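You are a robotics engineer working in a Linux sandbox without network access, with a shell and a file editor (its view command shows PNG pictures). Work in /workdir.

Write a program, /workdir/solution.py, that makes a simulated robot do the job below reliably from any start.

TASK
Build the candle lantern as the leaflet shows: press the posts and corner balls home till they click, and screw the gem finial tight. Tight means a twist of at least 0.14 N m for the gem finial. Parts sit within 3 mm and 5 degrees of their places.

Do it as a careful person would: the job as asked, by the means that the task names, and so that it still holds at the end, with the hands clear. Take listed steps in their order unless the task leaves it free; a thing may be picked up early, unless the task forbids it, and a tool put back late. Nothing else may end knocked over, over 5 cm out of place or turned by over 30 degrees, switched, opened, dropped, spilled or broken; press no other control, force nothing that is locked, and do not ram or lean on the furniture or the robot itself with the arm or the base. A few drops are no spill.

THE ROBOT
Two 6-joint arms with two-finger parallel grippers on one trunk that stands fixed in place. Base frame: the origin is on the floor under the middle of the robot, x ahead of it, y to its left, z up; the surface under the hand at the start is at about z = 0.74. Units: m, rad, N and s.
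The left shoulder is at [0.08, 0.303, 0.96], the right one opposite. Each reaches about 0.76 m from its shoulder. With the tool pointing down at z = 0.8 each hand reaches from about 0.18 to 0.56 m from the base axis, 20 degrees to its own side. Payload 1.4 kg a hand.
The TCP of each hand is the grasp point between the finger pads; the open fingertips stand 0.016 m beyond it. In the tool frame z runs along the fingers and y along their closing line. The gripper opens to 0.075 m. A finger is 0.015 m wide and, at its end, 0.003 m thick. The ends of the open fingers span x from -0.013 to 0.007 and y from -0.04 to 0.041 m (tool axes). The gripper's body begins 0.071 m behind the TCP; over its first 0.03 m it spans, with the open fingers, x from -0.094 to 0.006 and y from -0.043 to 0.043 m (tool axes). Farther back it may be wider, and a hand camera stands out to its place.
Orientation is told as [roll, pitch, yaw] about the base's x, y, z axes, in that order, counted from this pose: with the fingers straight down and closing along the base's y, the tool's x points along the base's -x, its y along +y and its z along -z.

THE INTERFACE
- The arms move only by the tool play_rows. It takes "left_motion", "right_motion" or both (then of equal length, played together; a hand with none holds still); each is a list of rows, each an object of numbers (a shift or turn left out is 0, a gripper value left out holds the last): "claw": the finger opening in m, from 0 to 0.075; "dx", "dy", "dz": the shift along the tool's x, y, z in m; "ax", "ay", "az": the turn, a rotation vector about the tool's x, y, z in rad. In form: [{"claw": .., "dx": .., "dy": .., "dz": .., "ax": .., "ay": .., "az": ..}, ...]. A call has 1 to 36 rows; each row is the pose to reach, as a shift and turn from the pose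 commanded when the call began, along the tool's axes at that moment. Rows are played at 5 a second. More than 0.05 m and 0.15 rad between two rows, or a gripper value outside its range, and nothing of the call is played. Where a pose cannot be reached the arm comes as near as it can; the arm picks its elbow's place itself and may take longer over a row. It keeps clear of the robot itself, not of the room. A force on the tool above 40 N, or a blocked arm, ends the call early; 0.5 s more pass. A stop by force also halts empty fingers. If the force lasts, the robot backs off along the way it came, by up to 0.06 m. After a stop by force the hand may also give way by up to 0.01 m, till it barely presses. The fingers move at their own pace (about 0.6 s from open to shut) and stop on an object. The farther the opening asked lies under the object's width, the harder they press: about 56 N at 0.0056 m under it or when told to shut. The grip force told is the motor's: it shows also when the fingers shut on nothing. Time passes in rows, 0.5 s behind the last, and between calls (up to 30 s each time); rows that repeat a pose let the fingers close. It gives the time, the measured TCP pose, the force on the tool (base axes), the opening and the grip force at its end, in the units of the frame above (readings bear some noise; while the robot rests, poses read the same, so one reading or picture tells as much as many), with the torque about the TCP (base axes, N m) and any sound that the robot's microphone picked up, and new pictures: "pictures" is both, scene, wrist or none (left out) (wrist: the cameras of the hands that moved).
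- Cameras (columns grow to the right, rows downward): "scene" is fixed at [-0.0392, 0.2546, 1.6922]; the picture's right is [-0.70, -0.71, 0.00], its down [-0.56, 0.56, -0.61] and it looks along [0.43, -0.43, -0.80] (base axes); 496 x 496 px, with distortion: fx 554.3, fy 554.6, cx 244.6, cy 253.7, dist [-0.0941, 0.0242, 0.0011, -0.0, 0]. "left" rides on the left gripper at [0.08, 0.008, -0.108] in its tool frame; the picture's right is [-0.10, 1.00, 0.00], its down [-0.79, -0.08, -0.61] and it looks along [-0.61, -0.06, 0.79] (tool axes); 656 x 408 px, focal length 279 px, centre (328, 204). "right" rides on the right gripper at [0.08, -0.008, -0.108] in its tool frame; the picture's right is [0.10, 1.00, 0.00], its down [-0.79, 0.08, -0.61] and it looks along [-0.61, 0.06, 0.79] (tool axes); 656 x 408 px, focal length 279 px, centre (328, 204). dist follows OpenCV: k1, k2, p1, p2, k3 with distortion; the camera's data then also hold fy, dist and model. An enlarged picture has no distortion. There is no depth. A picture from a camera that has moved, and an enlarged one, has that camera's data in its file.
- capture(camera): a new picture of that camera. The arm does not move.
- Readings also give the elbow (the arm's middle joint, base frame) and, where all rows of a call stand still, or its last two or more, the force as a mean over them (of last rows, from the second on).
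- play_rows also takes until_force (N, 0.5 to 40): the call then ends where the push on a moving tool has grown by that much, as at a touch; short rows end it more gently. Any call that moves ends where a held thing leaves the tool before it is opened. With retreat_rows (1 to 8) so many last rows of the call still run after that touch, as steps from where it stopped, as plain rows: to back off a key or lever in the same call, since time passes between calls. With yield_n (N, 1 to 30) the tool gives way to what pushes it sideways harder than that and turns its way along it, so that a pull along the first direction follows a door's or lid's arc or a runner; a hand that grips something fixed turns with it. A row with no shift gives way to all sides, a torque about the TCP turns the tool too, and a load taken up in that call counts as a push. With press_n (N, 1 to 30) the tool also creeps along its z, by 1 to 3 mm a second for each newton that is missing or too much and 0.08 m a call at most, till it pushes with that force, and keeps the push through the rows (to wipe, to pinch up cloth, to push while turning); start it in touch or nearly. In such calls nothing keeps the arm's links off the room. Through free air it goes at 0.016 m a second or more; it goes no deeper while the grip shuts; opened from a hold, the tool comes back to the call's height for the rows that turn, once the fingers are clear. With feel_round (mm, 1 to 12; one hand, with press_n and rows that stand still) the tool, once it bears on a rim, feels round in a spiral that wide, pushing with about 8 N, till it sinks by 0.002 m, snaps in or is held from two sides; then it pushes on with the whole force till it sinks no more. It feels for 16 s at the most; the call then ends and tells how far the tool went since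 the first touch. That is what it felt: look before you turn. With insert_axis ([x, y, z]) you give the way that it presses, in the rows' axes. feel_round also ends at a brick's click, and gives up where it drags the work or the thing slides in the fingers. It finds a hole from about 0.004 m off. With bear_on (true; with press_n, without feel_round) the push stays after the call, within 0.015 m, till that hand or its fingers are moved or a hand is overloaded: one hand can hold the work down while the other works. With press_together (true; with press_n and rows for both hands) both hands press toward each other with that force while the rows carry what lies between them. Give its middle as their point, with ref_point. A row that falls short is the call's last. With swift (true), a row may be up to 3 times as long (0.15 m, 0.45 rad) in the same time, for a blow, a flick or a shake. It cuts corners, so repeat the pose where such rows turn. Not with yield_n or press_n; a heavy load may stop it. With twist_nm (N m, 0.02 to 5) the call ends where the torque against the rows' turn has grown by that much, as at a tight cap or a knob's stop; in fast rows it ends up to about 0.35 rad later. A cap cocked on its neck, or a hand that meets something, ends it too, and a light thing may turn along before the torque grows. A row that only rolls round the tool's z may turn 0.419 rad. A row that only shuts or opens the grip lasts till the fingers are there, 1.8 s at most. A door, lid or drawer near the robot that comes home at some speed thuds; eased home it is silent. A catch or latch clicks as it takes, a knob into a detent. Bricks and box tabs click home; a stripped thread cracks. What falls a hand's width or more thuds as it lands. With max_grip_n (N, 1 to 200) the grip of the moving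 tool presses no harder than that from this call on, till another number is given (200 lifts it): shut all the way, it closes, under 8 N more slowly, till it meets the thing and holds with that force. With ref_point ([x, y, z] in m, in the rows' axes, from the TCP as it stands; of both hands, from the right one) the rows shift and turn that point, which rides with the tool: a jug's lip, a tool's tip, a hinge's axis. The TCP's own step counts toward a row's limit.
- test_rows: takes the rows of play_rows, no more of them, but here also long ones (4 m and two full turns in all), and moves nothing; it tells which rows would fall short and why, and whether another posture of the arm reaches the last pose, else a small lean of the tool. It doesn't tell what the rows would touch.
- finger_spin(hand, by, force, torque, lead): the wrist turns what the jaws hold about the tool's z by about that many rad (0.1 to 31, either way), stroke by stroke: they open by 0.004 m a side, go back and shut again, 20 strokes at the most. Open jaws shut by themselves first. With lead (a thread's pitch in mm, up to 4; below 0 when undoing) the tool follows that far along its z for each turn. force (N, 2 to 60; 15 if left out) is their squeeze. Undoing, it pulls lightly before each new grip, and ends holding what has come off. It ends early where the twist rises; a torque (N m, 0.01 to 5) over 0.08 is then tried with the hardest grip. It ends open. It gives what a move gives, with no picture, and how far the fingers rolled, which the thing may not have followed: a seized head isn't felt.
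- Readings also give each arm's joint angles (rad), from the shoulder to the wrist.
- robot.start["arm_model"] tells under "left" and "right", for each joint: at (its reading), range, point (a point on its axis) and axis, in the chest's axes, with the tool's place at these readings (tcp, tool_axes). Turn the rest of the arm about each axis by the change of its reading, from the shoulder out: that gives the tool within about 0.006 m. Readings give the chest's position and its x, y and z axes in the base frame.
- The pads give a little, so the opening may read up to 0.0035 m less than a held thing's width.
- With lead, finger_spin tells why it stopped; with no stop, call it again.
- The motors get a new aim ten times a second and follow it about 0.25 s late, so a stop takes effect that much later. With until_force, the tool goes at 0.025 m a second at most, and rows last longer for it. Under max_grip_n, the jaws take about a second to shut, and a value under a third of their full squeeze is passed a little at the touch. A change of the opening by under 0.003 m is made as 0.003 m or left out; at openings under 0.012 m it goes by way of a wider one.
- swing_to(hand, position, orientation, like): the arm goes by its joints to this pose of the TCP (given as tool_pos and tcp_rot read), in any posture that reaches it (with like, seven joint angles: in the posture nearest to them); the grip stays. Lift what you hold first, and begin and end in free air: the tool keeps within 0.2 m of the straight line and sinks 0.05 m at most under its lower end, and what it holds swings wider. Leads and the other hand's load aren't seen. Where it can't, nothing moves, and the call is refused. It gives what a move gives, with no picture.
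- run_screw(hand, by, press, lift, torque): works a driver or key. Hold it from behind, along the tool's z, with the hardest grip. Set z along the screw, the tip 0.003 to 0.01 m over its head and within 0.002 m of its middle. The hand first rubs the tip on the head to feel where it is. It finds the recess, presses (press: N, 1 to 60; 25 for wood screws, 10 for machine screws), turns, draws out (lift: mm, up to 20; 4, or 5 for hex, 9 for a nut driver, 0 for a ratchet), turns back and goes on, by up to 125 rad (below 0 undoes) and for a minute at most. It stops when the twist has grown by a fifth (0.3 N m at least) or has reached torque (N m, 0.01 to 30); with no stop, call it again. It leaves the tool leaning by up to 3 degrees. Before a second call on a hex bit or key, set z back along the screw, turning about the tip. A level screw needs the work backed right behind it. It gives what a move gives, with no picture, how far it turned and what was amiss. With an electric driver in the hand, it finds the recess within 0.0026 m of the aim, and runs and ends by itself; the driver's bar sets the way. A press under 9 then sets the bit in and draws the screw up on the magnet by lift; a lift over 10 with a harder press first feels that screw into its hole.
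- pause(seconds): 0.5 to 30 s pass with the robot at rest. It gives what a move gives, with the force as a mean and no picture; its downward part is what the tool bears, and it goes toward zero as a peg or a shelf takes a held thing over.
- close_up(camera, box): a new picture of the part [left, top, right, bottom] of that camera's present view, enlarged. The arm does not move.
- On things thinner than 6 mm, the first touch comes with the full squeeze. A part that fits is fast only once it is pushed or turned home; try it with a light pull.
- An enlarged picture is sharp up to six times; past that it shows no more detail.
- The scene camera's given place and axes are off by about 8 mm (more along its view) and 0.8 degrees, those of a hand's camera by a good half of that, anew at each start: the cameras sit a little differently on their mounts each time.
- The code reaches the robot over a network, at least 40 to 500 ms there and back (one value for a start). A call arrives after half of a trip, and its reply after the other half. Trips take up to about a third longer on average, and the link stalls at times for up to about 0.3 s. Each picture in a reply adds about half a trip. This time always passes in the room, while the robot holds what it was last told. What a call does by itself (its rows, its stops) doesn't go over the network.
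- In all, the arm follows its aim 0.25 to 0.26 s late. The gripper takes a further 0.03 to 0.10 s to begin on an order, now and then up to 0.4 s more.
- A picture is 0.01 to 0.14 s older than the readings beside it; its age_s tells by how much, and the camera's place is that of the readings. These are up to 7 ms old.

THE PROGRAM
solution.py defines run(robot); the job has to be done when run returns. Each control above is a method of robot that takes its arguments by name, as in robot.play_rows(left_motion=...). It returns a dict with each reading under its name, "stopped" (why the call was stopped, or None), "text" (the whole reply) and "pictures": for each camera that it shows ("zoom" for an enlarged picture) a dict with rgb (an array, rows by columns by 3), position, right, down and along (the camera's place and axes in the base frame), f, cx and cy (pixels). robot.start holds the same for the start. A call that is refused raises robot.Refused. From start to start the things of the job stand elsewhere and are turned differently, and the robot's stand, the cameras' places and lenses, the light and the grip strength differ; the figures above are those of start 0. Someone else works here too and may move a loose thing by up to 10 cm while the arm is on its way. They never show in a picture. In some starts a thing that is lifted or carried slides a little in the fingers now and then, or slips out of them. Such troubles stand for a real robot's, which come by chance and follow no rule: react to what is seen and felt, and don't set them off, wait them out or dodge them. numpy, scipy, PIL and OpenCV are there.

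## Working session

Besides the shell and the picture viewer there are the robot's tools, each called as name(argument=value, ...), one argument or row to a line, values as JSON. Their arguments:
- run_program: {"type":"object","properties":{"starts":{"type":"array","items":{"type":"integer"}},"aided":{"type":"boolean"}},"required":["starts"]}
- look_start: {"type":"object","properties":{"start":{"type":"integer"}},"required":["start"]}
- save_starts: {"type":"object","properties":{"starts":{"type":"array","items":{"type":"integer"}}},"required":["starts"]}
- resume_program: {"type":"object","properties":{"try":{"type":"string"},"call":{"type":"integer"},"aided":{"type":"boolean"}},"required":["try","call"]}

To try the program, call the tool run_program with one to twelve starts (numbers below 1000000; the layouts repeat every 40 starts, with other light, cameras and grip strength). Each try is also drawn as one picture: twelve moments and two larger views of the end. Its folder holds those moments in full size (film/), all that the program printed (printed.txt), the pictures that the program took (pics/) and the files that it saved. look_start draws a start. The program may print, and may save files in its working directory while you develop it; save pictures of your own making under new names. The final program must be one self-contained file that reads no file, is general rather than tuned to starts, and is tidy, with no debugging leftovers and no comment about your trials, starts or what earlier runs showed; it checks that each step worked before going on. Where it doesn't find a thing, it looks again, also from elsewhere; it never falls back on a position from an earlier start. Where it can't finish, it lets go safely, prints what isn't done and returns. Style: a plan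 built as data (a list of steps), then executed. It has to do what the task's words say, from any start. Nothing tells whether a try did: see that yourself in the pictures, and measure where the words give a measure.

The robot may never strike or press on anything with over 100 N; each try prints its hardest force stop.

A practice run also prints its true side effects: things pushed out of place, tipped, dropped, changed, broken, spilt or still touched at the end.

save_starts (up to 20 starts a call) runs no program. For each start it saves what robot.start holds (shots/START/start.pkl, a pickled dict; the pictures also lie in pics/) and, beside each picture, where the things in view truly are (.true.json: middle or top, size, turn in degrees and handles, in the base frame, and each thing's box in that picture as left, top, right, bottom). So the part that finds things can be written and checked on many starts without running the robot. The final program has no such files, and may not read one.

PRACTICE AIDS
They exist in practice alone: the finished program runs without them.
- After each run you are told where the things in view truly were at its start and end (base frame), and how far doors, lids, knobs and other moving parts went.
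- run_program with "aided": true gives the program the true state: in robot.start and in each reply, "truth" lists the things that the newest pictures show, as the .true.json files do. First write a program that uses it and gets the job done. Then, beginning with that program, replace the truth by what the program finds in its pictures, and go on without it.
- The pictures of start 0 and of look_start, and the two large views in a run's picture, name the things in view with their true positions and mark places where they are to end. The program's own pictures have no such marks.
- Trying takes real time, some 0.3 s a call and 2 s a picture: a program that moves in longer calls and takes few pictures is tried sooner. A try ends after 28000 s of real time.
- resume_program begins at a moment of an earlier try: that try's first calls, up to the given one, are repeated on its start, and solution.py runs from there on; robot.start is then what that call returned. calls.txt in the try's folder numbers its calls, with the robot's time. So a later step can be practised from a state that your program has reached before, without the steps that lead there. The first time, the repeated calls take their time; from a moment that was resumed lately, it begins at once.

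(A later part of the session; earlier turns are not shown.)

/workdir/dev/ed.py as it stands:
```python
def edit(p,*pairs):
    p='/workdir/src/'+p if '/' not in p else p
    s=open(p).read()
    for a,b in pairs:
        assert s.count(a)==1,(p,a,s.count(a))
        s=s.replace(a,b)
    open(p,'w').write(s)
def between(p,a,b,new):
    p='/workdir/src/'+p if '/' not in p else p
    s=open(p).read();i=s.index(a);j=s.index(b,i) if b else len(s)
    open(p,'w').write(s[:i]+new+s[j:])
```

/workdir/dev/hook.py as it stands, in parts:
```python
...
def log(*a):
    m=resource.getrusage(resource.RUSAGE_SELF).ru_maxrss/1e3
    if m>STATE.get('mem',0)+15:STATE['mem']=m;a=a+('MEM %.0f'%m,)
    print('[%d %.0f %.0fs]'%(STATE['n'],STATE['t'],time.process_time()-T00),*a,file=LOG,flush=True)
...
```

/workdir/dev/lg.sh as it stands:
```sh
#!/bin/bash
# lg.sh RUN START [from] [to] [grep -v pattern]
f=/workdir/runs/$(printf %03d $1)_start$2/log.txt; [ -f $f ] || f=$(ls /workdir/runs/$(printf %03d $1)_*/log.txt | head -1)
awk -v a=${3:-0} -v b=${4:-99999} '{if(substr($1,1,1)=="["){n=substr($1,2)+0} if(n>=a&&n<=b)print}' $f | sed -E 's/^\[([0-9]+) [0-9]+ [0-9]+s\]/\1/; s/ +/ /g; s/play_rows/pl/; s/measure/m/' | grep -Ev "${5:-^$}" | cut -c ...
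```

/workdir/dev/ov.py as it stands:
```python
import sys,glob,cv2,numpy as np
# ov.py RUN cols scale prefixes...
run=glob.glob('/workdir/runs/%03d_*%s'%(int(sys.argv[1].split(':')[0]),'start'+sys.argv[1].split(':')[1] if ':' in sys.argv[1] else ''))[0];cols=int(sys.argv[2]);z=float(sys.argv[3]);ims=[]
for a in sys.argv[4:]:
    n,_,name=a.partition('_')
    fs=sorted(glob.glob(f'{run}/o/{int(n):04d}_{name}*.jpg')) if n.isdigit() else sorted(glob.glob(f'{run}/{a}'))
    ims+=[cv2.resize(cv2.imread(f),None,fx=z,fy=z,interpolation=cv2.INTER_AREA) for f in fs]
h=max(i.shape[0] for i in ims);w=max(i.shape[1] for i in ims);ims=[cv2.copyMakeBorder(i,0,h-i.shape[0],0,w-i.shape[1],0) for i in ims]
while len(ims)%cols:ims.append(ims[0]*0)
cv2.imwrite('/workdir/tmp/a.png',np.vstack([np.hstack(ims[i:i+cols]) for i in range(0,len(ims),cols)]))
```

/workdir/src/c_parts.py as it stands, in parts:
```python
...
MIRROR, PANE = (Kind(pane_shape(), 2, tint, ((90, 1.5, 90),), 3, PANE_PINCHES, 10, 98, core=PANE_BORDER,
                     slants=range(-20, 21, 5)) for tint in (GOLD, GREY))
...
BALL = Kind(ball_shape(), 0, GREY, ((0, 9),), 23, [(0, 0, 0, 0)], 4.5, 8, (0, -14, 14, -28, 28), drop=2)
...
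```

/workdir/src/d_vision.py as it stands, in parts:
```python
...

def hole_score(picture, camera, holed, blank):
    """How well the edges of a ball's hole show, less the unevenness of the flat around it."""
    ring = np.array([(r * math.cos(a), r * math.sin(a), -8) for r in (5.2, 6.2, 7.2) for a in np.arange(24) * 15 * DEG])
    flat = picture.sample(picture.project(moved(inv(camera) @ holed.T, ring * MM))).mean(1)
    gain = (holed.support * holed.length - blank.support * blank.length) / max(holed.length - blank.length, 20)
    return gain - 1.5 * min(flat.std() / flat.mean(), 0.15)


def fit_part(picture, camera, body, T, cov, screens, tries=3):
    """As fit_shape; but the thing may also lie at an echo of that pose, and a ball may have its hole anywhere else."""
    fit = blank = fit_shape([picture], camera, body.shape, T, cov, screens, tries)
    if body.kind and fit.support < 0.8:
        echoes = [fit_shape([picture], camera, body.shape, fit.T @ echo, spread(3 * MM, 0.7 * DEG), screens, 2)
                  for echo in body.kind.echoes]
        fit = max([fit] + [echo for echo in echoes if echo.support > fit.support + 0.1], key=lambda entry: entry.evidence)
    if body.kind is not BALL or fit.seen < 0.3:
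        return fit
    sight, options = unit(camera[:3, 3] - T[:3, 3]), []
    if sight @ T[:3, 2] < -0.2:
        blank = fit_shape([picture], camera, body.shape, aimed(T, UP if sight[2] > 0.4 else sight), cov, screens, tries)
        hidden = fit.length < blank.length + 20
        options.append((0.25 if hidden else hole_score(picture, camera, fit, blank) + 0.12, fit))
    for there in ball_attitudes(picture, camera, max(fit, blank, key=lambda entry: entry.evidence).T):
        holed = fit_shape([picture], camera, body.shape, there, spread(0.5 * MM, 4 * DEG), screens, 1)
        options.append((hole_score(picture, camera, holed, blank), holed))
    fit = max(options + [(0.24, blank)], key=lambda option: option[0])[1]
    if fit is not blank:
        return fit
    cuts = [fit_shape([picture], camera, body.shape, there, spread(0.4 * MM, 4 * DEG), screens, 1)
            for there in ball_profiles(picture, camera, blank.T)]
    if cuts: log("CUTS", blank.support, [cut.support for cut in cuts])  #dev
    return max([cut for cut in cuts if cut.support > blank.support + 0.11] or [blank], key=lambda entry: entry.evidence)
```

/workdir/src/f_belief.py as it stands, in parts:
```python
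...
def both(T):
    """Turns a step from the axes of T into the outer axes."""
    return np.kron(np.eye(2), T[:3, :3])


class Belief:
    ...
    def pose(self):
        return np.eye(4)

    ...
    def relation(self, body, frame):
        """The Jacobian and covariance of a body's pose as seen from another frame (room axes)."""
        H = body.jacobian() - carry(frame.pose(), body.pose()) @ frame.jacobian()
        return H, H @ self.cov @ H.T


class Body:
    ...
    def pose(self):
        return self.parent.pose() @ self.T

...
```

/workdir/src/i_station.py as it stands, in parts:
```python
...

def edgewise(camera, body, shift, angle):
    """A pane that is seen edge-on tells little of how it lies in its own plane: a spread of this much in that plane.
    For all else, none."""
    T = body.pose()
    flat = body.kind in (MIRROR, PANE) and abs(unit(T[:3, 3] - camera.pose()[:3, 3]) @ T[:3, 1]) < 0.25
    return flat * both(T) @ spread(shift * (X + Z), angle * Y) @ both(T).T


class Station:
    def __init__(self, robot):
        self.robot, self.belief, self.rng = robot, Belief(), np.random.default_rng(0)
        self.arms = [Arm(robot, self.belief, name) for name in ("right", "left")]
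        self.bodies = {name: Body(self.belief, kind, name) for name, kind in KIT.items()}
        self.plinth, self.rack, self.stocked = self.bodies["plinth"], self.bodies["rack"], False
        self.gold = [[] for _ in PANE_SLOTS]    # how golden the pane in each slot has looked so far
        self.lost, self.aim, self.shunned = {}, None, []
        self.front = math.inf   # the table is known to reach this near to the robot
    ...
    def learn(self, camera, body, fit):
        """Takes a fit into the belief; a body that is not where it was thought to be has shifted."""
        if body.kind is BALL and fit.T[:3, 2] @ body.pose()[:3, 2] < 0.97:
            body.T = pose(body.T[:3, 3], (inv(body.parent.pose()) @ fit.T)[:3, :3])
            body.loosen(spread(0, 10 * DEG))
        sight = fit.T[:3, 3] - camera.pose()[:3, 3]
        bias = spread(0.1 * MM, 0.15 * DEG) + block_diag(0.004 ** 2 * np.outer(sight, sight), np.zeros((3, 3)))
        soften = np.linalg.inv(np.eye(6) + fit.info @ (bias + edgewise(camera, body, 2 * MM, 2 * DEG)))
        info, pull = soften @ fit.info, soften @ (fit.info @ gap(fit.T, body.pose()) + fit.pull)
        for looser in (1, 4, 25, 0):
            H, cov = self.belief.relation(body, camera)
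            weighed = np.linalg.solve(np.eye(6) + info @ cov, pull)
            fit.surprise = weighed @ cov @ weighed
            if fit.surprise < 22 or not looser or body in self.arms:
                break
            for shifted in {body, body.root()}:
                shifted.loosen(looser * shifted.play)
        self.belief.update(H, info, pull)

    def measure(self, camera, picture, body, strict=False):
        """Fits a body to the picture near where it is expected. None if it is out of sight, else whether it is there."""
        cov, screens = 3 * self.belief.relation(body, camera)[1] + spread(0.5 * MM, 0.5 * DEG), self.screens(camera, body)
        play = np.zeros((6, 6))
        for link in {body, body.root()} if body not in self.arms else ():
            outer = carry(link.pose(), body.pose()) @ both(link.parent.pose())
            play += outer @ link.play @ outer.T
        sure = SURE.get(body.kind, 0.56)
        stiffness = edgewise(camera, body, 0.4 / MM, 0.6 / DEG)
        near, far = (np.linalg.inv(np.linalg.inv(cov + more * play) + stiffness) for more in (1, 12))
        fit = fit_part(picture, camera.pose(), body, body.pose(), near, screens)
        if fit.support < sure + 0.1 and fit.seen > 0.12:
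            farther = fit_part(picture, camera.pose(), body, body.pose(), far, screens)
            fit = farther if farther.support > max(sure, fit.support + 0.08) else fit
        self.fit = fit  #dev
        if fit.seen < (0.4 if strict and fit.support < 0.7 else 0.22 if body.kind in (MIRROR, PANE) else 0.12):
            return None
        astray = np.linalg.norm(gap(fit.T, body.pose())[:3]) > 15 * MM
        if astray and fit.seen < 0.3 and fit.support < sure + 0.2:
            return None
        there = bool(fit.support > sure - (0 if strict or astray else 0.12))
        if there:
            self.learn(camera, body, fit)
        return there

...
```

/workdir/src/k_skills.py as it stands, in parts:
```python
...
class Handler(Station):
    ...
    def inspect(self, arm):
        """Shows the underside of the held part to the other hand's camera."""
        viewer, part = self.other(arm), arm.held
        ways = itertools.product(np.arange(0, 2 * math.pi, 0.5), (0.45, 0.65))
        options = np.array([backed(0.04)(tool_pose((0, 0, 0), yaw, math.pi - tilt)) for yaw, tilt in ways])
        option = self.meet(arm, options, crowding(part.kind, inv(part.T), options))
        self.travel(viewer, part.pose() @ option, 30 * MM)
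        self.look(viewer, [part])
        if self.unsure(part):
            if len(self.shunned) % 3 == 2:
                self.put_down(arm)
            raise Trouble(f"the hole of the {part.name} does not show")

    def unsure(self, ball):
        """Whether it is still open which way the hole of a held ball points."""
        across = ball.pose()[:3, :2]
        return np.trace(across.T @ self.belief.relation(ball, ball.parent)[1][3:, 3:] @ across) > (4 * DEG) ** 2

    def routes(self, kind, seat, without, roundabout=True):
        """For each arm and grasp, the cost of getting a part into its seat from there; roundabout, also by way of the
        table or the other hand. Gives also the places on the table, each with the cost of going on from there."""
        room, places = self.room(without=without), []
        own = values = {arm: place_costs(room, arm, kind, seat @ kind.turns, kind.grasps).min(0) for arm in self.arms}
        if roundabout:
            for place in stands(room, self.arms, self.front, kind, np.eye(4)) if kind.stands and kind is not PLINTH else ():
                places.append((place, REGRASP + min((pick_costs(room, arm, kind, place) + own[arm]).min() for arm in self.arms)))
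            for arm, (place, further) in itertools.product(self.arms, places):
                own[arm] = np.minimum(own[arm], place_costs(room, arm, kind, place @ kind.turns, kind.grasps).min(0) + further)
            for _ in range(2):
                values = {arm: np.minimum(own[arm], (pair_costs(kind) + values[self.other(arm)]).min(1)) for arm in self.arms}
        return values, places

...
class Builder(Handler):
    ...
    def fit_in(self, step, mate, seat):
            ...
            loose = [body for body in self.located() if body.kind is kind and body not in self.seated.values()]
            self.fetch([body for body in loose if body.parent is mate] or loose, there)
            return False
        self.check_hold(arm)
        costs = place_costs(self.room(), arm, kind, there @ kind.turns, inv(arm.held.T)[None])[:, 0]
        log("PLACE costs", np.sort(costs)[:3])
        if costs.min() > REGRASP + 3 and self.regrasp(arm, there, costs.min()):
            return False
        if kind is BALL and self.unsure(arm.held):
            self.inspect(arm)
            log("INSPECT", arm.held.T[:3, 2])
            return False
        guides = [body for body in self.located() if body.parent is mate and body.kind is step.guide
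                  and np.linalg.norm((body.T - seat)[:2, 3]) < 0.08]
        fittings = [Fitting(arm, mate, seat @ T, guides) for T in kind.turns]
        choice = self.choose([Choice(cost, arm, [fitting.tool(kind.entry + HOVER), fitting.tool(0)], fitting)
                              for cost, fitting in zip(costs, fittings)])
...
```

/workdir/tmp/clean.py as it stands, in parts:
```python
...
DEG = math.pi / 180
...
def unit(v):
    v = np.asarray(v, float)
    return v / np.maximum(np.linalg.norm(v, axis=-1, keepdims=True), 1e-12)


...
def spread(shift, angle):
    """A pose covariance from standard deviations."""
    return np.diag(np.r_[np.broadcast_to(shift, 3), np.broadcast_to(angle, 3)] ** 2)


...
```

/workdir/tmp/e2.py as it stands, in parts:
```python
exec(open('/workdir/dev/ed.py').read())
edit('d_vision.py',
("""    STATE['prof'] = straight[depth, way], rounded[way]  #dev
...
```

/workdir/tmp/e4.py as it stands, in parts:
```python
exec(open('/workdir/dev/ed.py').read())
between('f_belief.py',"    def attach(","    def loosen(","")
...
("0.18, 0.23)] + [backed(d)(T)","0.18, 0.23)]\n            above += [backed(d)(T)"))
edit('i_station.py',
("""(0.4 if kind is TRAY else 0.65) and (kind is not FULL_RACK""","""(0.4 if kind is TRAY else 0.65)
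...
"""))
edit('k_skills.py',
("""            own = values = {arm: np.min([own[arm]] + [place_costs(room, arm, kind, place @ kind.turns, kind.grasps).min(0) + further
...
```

```bash
cd /workdir; W=150 dev/lg.sh 37 48 1145 1215 'xxx' | sed "s/{'stops.*//; s/np.float64//g" | grep "ball\|ALIGN\|CUTS\|INSPECT\|REGRASP\|DOWN\|PUSH\|SEATED"; echo;  W=150 dev/lg.sh 37 40 785 815 'xxx'; W=150 dev/lg.sh 37 62 608 632 'xxx'
```

```text
1145 CUTS 0.22183415989475708 [(0.30248497463257995), (0.23931841671916876)]
1145 CUTS 0.23045813962262732 [(0.3515237681880052), (0.2724134737496561)]
1145 CUTS 0.3461962786887541 [(0.34848176582301105), (0.4367869287531845)]
1145 examine ball 4 sup 0.35 seen 0.83 col 0.87 [0.28 0.14 0.75] tilt 30/0
1146 examine ball 4 sup 0.77 seen 0.95 col 0.87 [ 0.47 -0.4 0.75] tilt 3/0
1147 FETCH ball 4 right cost 2.0 tilt 1 [ 0.52 1.93 11.5 ] slant 0
1149 m r ball 4 True sup 0.64 seen 0.96 surp 9 moved [ -1.2 -0.4 4.5 -23.8 -106. -0.1] z4.5
1151 TROUBLE near right ball : the ball 4 lies otherwise than it seemed
1152 FETCH ball 4 right cost 18.8 tilt 12 [10.63 -2.92 -3.85] slant 0
1154 CUTS 0.7805207485411126 [(0.8061785388586493), (0.799379238876951)]
1154 m r ball 4 True sup 0.78 seen 0.95 surp 4 moved [ 2. 0.5 2.4 -1.6 0.2 -0.2] z4.5
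1159 CUTS 0.9026157507561671 [(0.9016614034292624), (0.9020102678206251)]
1159 m r ball 4 True sup 0.90 seen 0.82 surp 2 moved [ 0.3 -1.1 0.8 -0. 0.1 0.1] z4.5
1164 CUTS 0.7855584165016549 [(0.7847156800687453), (0.49138674960170864)]
1164 m r ball 4 True sup 0.79 seen 0.58 surp 0 moved [ 0. -0. 0.7 0.4 2. -0.4] z4.5
1165 CUTS 0.7760400133813925 [(0.7734233639199034), (0.4983961151362077)]
1165 m r ball 4 True sup 0.78 seen 0.57 surp 0 moved [ 0. -0. -0. 0. 0.2 0.1] z4.5
1165 REGRASP direct 1000009.7 down 1000015.5 over 13.8 [0.89 0.13 0.44]
1168 CUTS 0.8431902793003314 [(0.8394348063171394), (0.49730727735448715)]
1168 m r ball 4 True sup 0.84 seen 0.57 surp 0 moved [-0.1 -0.1 0.1 -0.1 0. -0.1] z4.5
1170 m l ball 4 True sup 0.95 seen 0.54 surp 0 moved [-0.7 -0.6 0.1 -0.1 0. -0.1] z4.5
1173 m l ball 4 True sup 0.93 seen 0.55 surp 0 moved [-0.4 -0.1 0.3 0. 0.1 -0. ] z4.5
1182 CUTS 0.8032353715803022 [(0.7017774278340055), (0.7224017725221713)]
1182 m r ball 4 True sup 0.80 seen 0.52 surp 1 moved [ 0.7 -1. -0.7 -0.6 0. -0.5] z4.5
1183 m l ball 4 True sup 0.94 seen 0.64 surp 2 moved [ 0.4 1. 0.5 0.1 -0.2 0.1] z4.5
1184 m l ball 4 True sup 0.94 seen 0.64 surp 0 moved [-0. 0. -0. 0. 0. -0.1] z4.5
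1188 m l ball 4 True sup 0.91 seen 0.64 surp 0 moved [ 0. 0. -0. -0. -0. 0.] z4.5
1189 ALIGN [-1.77 -3.78 22.08 -0.59 -0.25 -0.58] doubt 0.69
1194 m l ball 4 True sup 0.82 seen 0.64 surp 0 moved [-0.1 -0. 0.1 0. -0.1 0. ] z4.5
1195 ALIGN [-0.33 0.86 2.85 0.25 -0.05 0.12] doubt 0.67
1197 DOWN [ 0.12 0.64 2.62 -0.04 -0.09 0.1 ]
1199 DOWN [-0.67 0.73 2.65 -0.36 -0.03 0.19]
1200 PUSHED 12 [-0.98 0.48 2.66 -0.48 0.08 0.49] False
1201 m l ball 4 True sup 0.90 seen 0.64 surp 0 moved [-0.1 -0.1 0.1 -0.1 0.1 -0. ] z4.5
1206 m l ball 4 True sup 0.90 seen 0.95 surp 1 moved [ 0.5 0.1 1.3 -0.4 0.4 0. ] z4.5
1206 SEATED [True] [ 0.58 0.16 1.17 -0.34 0.4 0. ]
1211 m r ball 4 True sup 0.78 seen 0.93 surp 3 moved [-0.6 -0.2 0.5 0. -0. -0.1] z4.5
1215 m r ball 4 True sup 0.76 seen 0.77 surp 1 moved [-0.1 -0.1 0.2 0. -0. -0. ] z4.5

785 pl r 2 [0. 0. 0. 0. 0. 0.] F[-2. 0. 1.] T[-0.02 -0.06 0.06] w30.4 
786 pl r 5 [ 4.23 -2.26 -35.28 0.59 0.19 0.07] F[-4. -3. -3.] T[-0.01 -0.07 0.06] w30.4 
787 m r frame True sup 0.90 seen 0.43 surp 1 moved [-1. 0.2 0.1 0. 0. -0. ] z2.1
788 m r ball 2 True sup 0.77 seen 0.93 surp 0 moved [ 0.1 0.2 -0.2 0. 0. 0. ] z4.5
788 SEATED [True] [ 0.04 0.07 -0.04 0. 0. 0. ]
788 CHECKPOINT far right ball
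789 FETCH ball 4 right cost 1.8 tilt 5 [ 0.52 1.93 11.5 ] slant 0
790 pl r 32 [200.7 151.54 158.98 -30.52 8.88 203.93] F[-1. 1. 1.] T[-0.03 0.02 0.05] w36.5 
791 m r ball 4 True sup 0.91 seen 0.93 surp 3 moved [ 1.5 -2. -0.6 -1.7 -0.7 0.8] z4.5
792 m r right True sup 0.84 seen 1.00 surp 0 moved [-0. -0. -0. -0. 0. 0.] z2.6
793 pl r 3 [-4.9 -0.48 15.56 -0.46 -1.67 -0.14] F[ 2. -2. 0.] T[ 0.07 0.02 -0.01] w36.5 
794 pl r 1 [-0.44 -1.85 0.01 0.46 -0.32 -0.39] F[-1. -1. 1.] T[ 0.04 -0.03 -0.03] w36.5 
795 m r ball 4 True sup 0.94 seen 0.93 surp 1 moved [ 0.6 -0.2 -0.2 -0.3 -0.1 0.2] z4.5
796 m r right True sup 0.81 seen 1.00 surp 0 moved [-0. -0. -0. 0. 0. 0.] z2.6
797 pl r 3 [ 0.07 -0.23 21.78 -0.3 -0.28 -0.48] F[-2. 1. 5.] T[ 0.04 -0.07 0. ] w36.5 
798 pl r 1 [ 0.84 -0.21 2.56 -0.07 0.27 0.15] F[-1. 1. 4.] T[-0.08 -0.03 -0.04] w36.5 
799 pl r 1 [ 1.17 -0.32 2.76 0.06 0.16 -0.02] F[-0. 1. 7.] T[-0.1 -0.01 -0.05] w36.5 
800 pl r 1 [ 1.28 -0.34 2.51 0.12 0.16 0.04] F[ 0. -2. 8.] T[-0.13 -0.12 -0.03] w36.5 
801 pl r 3 [ 1.76 0.13 -33.27 1.06 1.76 1.16] F[ 0. -2. -3.] T[-0.06 0. 0.04] w36.5 
801 TROUBLE far right ball : the fingers do not get round the ball 4
802 FETCH ball 3 right cost 1.9 tilt 6 [-1. -1.73 11.5 ] slant 0
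803 pl r 26 [ -22.88 152.82 -24.88 0.63 -0.11 -163.45] F[-2. 1. -0.] T[-0.06 0.01 -0.03] w36.5 
804 m r ball 3 True sup 0.94 seen 0.93 surp 20 moved [-1.1 5.7 3.8 6.2 3.1 -0.4] z4.5
805 m r right True sup 0.79 seen 1.00 surp 0 moved [ 0. 0. -0. 0. -0. 0.] z2.6
806 pl r 3 [-7.97 7.31 17.34 -1.01 -0.25 -1.05] F[ 1. -0. 1.] T[ 0. 0.03 -0.01] w36.5 
807 m r ball 3 True sup 0.94 seen 0.93 surp 0 moved [ 0.5 0.2 0.3 0.1 -0. 0. ] z4.5
808 m r right True sup 0.75 seen 1.00 surp 0 moved [ 0. 0. -0. -0. -0. 0.] z2.6
809 pl r 3 [ 0.02 -0.96 21.31 -0.04 -0.27 0.19] F[-2. 2. 2.] T[ 0.01 0.03 -0.02] w36.5 
810 pl r 2 [0. 0. 0. 0. 0. 0.] F[ 1. -1. 0.] T[ 0.03 0.04 -0.01] w21.3 
811 pl r 6 [ -3.97 2.74 -34.03 0.05 -0.06 0.05] F[ 0. 0. -2.] T[-0.09 -0.03 -0.01] w21.3 
812 m r ball 3 True sup 0.80 seen 0.64 surp 1 moved [ 0.3 0.3 1.2 -0.9 0.6 -0.2] z4.5
813 m r ball 3 True sup 0.81 seen 0.64 surp 0 moved [-0. -0.1 0.1 -0.1 0. 0.1] z4.5
813 PLACE costs [1.01 1.01 1.03]
815 pl r 22 [-461.88 349.16 -221.92 29.91 -75.85 -49.32] F[ 4. -0. 3.] T[-0.07 0.04 0.03] w21.3 
608 m r pane 1 True sup 0.59 seen 0.53 surp 4 moved [0.8 0.7 0.6 0.9 0.4 0.7] z2.7
608 SEATED [None, True] [0.19 0.19 0.42 0.84 0.42 0.69]
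608 CHECKPOINT right lattice pane
609 pl r 16 [ 253.07 -40.75 -246.77 37.09 9.67 88.98] F[-0. 0. -1.] T[ 0.01 -0.03 0.01] w13.9 
610 FETCH pane 2 left cost 6.3 tilt 48 [-8.2 0. 78.53] slant 0
611 pl l 19 [-227.61 284.1 61.61 45.3 -28.1 79.85] F[2. 0. 1.] T[ 0.07 0.09 -0.01] w16.1 
612 m l rack True sup 0.83 seen 0.44 surp 1 moved [ 0.5 1. -0.3 0.1 0. 0.1] z1.0
613 m l pane 2 True sup 0.71 seen 0.68 surp 1 moved [ 0.1 0.5 -0. 0.1 -2. 0.1] z2.3
614 m l left True sup 0.83 seen 1.00 surp 0 moved [ 0. -0. -0. 0. -0. 0.] z2.6
615 pl l 3 [ 8.67 -4.15 20.6 -0.77 0.1 0.93] F[ 5. 0. -0.] T[0.04 0.05 0. ] w16.1 
616 m l pane 2 True sup 0.64 seen 0.73 surp 0 moved [-0.6 -0.4 -0.3 -0. 0.1 -0. ] z2.0
617 m l left True sup 0.83 seen 1.00 surp 0 moved [ 0. -0. 0. -0. -0. -0.] z2.6
618 pl l 7 [-5.25 -1.34 53.72 -0.03 0.16 0.07] F[1. 0. 1.] T[ 0. 0.01 -0.06] w16.1 
619 pl l 1 [ 4.91 -0.28 2.12 0.48 0.48 -0.49] F[ 6. -0. -1.] T[-0.07 0.06 -0.01] w16.1 
620 pl l 1 [ 0.88 0.04 -0.97 -0.26 -0.37 0.05] F[2. 0. 0.] T[-0.01 0.03 0. ] w16.1 
621 pl l 1 [-1.07 0.07 -0.98 -0.21 -0.37 0.05] F[-3. -1. 1.] T[ 0.08 -0.08 0.01] w16.1 
622 pl l 7 [ -3.39 7.12 -72.96 0.96 0.1 -0.99] F[-10. -2. -1.] T[ 0.09 -0.02 0.01] w16.1 
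622 TROUBLE right lattice pane : the fingers do not get round the pane 2
623 FETCH pane 2 left cost 6.3 tilt 36 [ 1.91 0. 92.03] slant 0
624 pl l 28 [ -13.88 -6.91 -6.99 -19.3 -1.6 -177.67] F[ 2. 1. -1.] T[-0.04 0. -0.02] w16.1 
625 m l rack True sup 0.72 seen 0.69 surp 2 moved [1. 1. 0.3 0. 0.1 0.3] z1.6
626 m l pane 2 True sup 0.77 seen 0.76 surp 2 moved [-0.4 -0.6 -0.4 -0. 0.1 0.1] z2.6
627 m l left True sup 0.68 seen 1.00 surp 0 moved [ 0. -0. -0. -0. 0. 0.] z2.6
628 pl l 2 [ 0.29 -0.79 12.45 0.33 -0.36 -0.6 ] F[0. 0. 1.] T[-0.05 0. -0.01] w16.1 
629 pl l 1 [ 1.32 2.09 0.87 -0.21 -0.04 0.08] F[ 4. 2. -0.] T[-0.04 0.05 -0.01] w16.1 
630 m l pane 2 True sup 0.77 seen 0.65 surp 0 moved [-0.3 -0.5 -0.4 0. 0. -0.1] z2.5
631 m l left True sup 0.66 seen 1.00 surp 0 moved [ 0. -0. -0. -0. 0. 0.] z2.6
632 pl l 7 [ 1.93 0.13 49.47 0. -0.05 0.48] F[1. 0. 1.] T[-0.08 0.05 0.01] w16.1 
```

```bash
cd /workdir; python dev/ov.py 37:58 4 0.6 1083 1087_ball 1090_ball 1095 1099_ball 1133_ball 1139_ball 1144_ball 1150_ball 1161_ball 1165_ball 1167_ball
```

```text
(no output)
```

View /workdir/tmp/a.png

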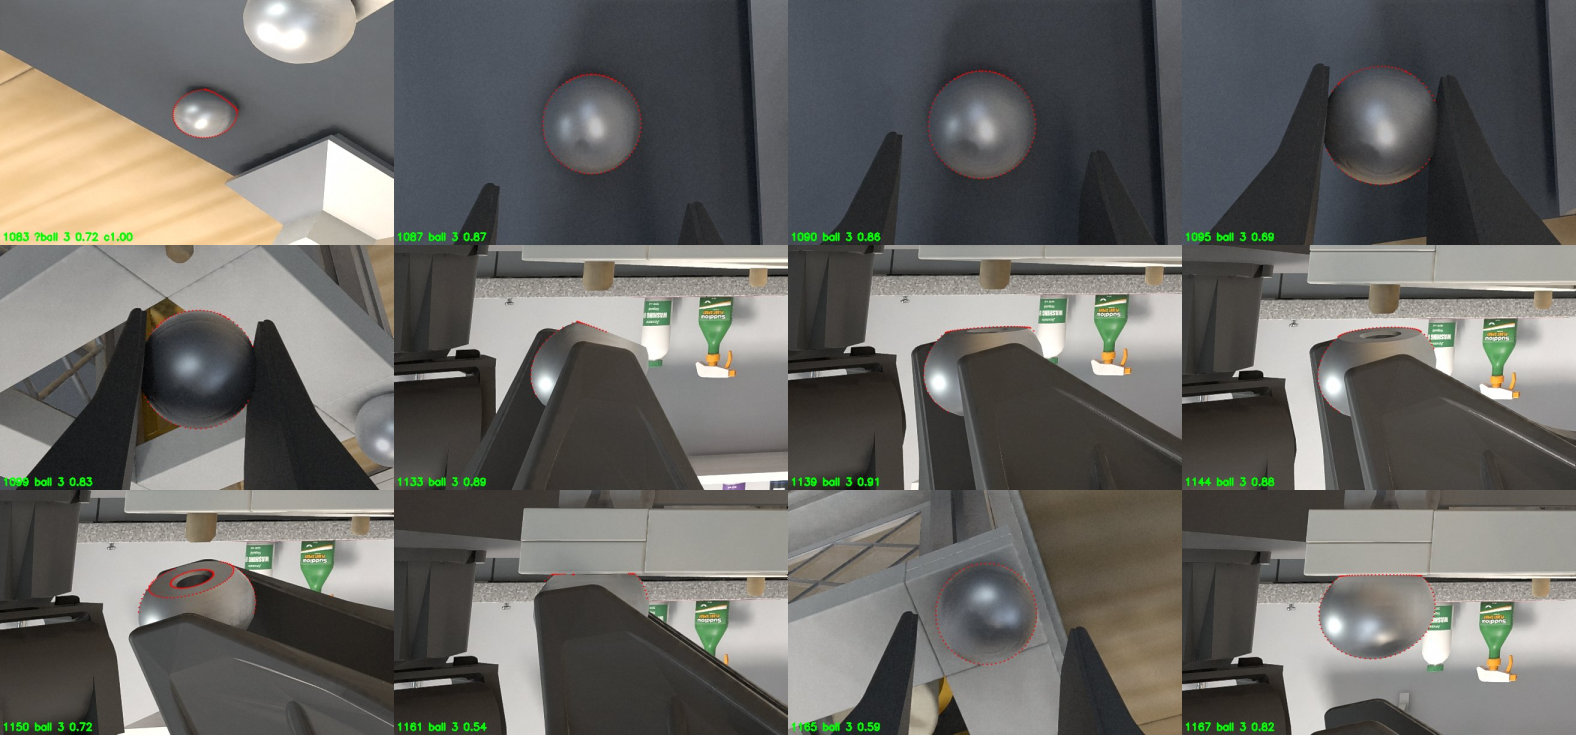

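```bash
cd /workdir; cat > tmp/e5.py <<'EOF'
exec(open('/workdir/dev/ed.py').read())
edit('d_vision.py',
("""    if fit is not blank:
        return fit
""","""    if fit is not blank or blank.support < 0.5 or not unsure(body):
        return fit
"""),
("""def hole_score(""","""def unsure(ball):
    \"\"\"Whether it is still open which way the hole of a ball points.\"\"\"
    if not ball.parent:
        return True
    across = ball.pose()[:3, :2]
    return np.trace(across.T @ ball.belief.relation(ball, ball.parent)[1][3:, 3:] @ across) > (4 * DEG) ** 2


def hole_score("""))
between('k_skills.py',"    def unsure(self, ball):","    def routes(","")
edit('k_skills.py',("if self.unsure(part):","if unsure(part):"),("self.unsure(arm.held)","unsure(arm.held)"))
between('i_station.py',"def edgewise(","class Station:",'''def untold(camera, body, shift, angle):
    """A spread of about this much in what a view tells little of: how a pane that is seen edge-on lies in its own plane,
    and how a ball leans whose hole does not show, unless that alters its outline."""
    T = body.pose()
    sight = unit(T[:3, 3] - camera.pose()[:3, 3])
    if body.kind is BALL and sight @ T[:3, 2] < 0.2:
        return block_diag(np.zeros((3, 3)), np.eye(3) - np.outer(sight, sight) * (sight @ T[:3, 2] > -0.2)) * (20 * angle) ** 2
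    edgewise = body.kind in (MIRROR, PANE) and abs(sight @ T[:3, 1]) < 0.25
    return edgewise * both(T) @ spread(shift * (X + Z), angle * Y) @ both(T).T


''')
edit('i_station.py',("bias + edgewise(camera","bias + untold(camera"),("stiffness = edgewise(camera","stiffness = untold(camera"))
EOF
python tmp/e5.py; grep -n "edgewise\|untold" src/*.py; cat > tmp/t6.py <<'EOF'
import re,glob
for f in sorted(glob.glob('/workdir/runs/037_*/log.txt')):
    s=open(f).read()
    print(f[-15:-8],'inspect',len(re.findall('INSPECT',s)),'over',len(re.findall(r'REGRASP',s)),'align',len(re.findall('ALIGN',s)),'down',len(re.findall('DOWN',s)),'mem',re.findall(r'MEM (\d+)',s)[-1])
EOF
python tmp/t6.py
```

```text
src/i_station.py:25:def untold(camera, body, shift, angle):
src/i_station.py:32:    edgewise = body.kind in (MIRROR, PANE) and abs(sight @ T[:3, 1]) < 0.25
src/i_station.py:33:    return edgewise * both(T) @ spread(shift * (X + Z), angle * Y) @ both(T).T
src/i_station.py:149:        soften = np.linalg.inv(np.eye(6) + fit.info @ (bias + untold(camera, body, 2 * MM, 2 * DEG)))
src/i_station.py:169:        stiffness = untold(camera, body, 0.4 / MM, 0.6 / DEG)
start40 inspect 3 over 1 align 47 down 32 mem 458
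start45 inspect 4 over 0 align 47 down 33 mem 419
start48 inspect 2 over 4 align 54 down 36 mem 456
start52 inspect 4 over 3 align 56 down 32 mem 402
start58 inspect 1 over 2 align 57 down 36 mem 427
start59 inspect 4 over 4 align 56 down 37 mem 420
start60 inspect 2 over 5 align 43 down 36 mem 418
start61 inspect 2 over 5 align 48 down 35 mem 436
start62 inspect 4 over 3 align 52 down 36 mem 411
start63 inspect 3 over 1 align 48 down 34 mem 400
```

```bash
cd /workdir && cat dev/build.sh && wc -l src/*.py && dev/build.sh m2 && python -c "import ast;ast.parse(open('solution.py').read())" && wc -l solution.py
```

```text
#!/bin/bash
# build.sh [dev-main]: solution.py from the modules (+ hook and a dev main)
cd /workdir
if [ -n "$1" ]; then cat src/*.py dev/hook.py dev/$1.py > solution.py; else cat src/*.py > solution.py; fi
python -c "import solution" && wc -l solution.py; rm -rf __pycache__
   117 src/a_geom.py
   138 src/b_shape.py
   202 src/c_parts.py
   352 src/d_vision.py
    80 src/e_kin.py
   100 src/f_belief.py
   231 src/g_arm.py
   158 src/h_room.py
   398 src/i_station.py
   175 src/j_grasps.py
   528 src/k_skills.py
    76 src/l_plan.py
  2555 total
2661 solution.py
2661 solution.py
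```

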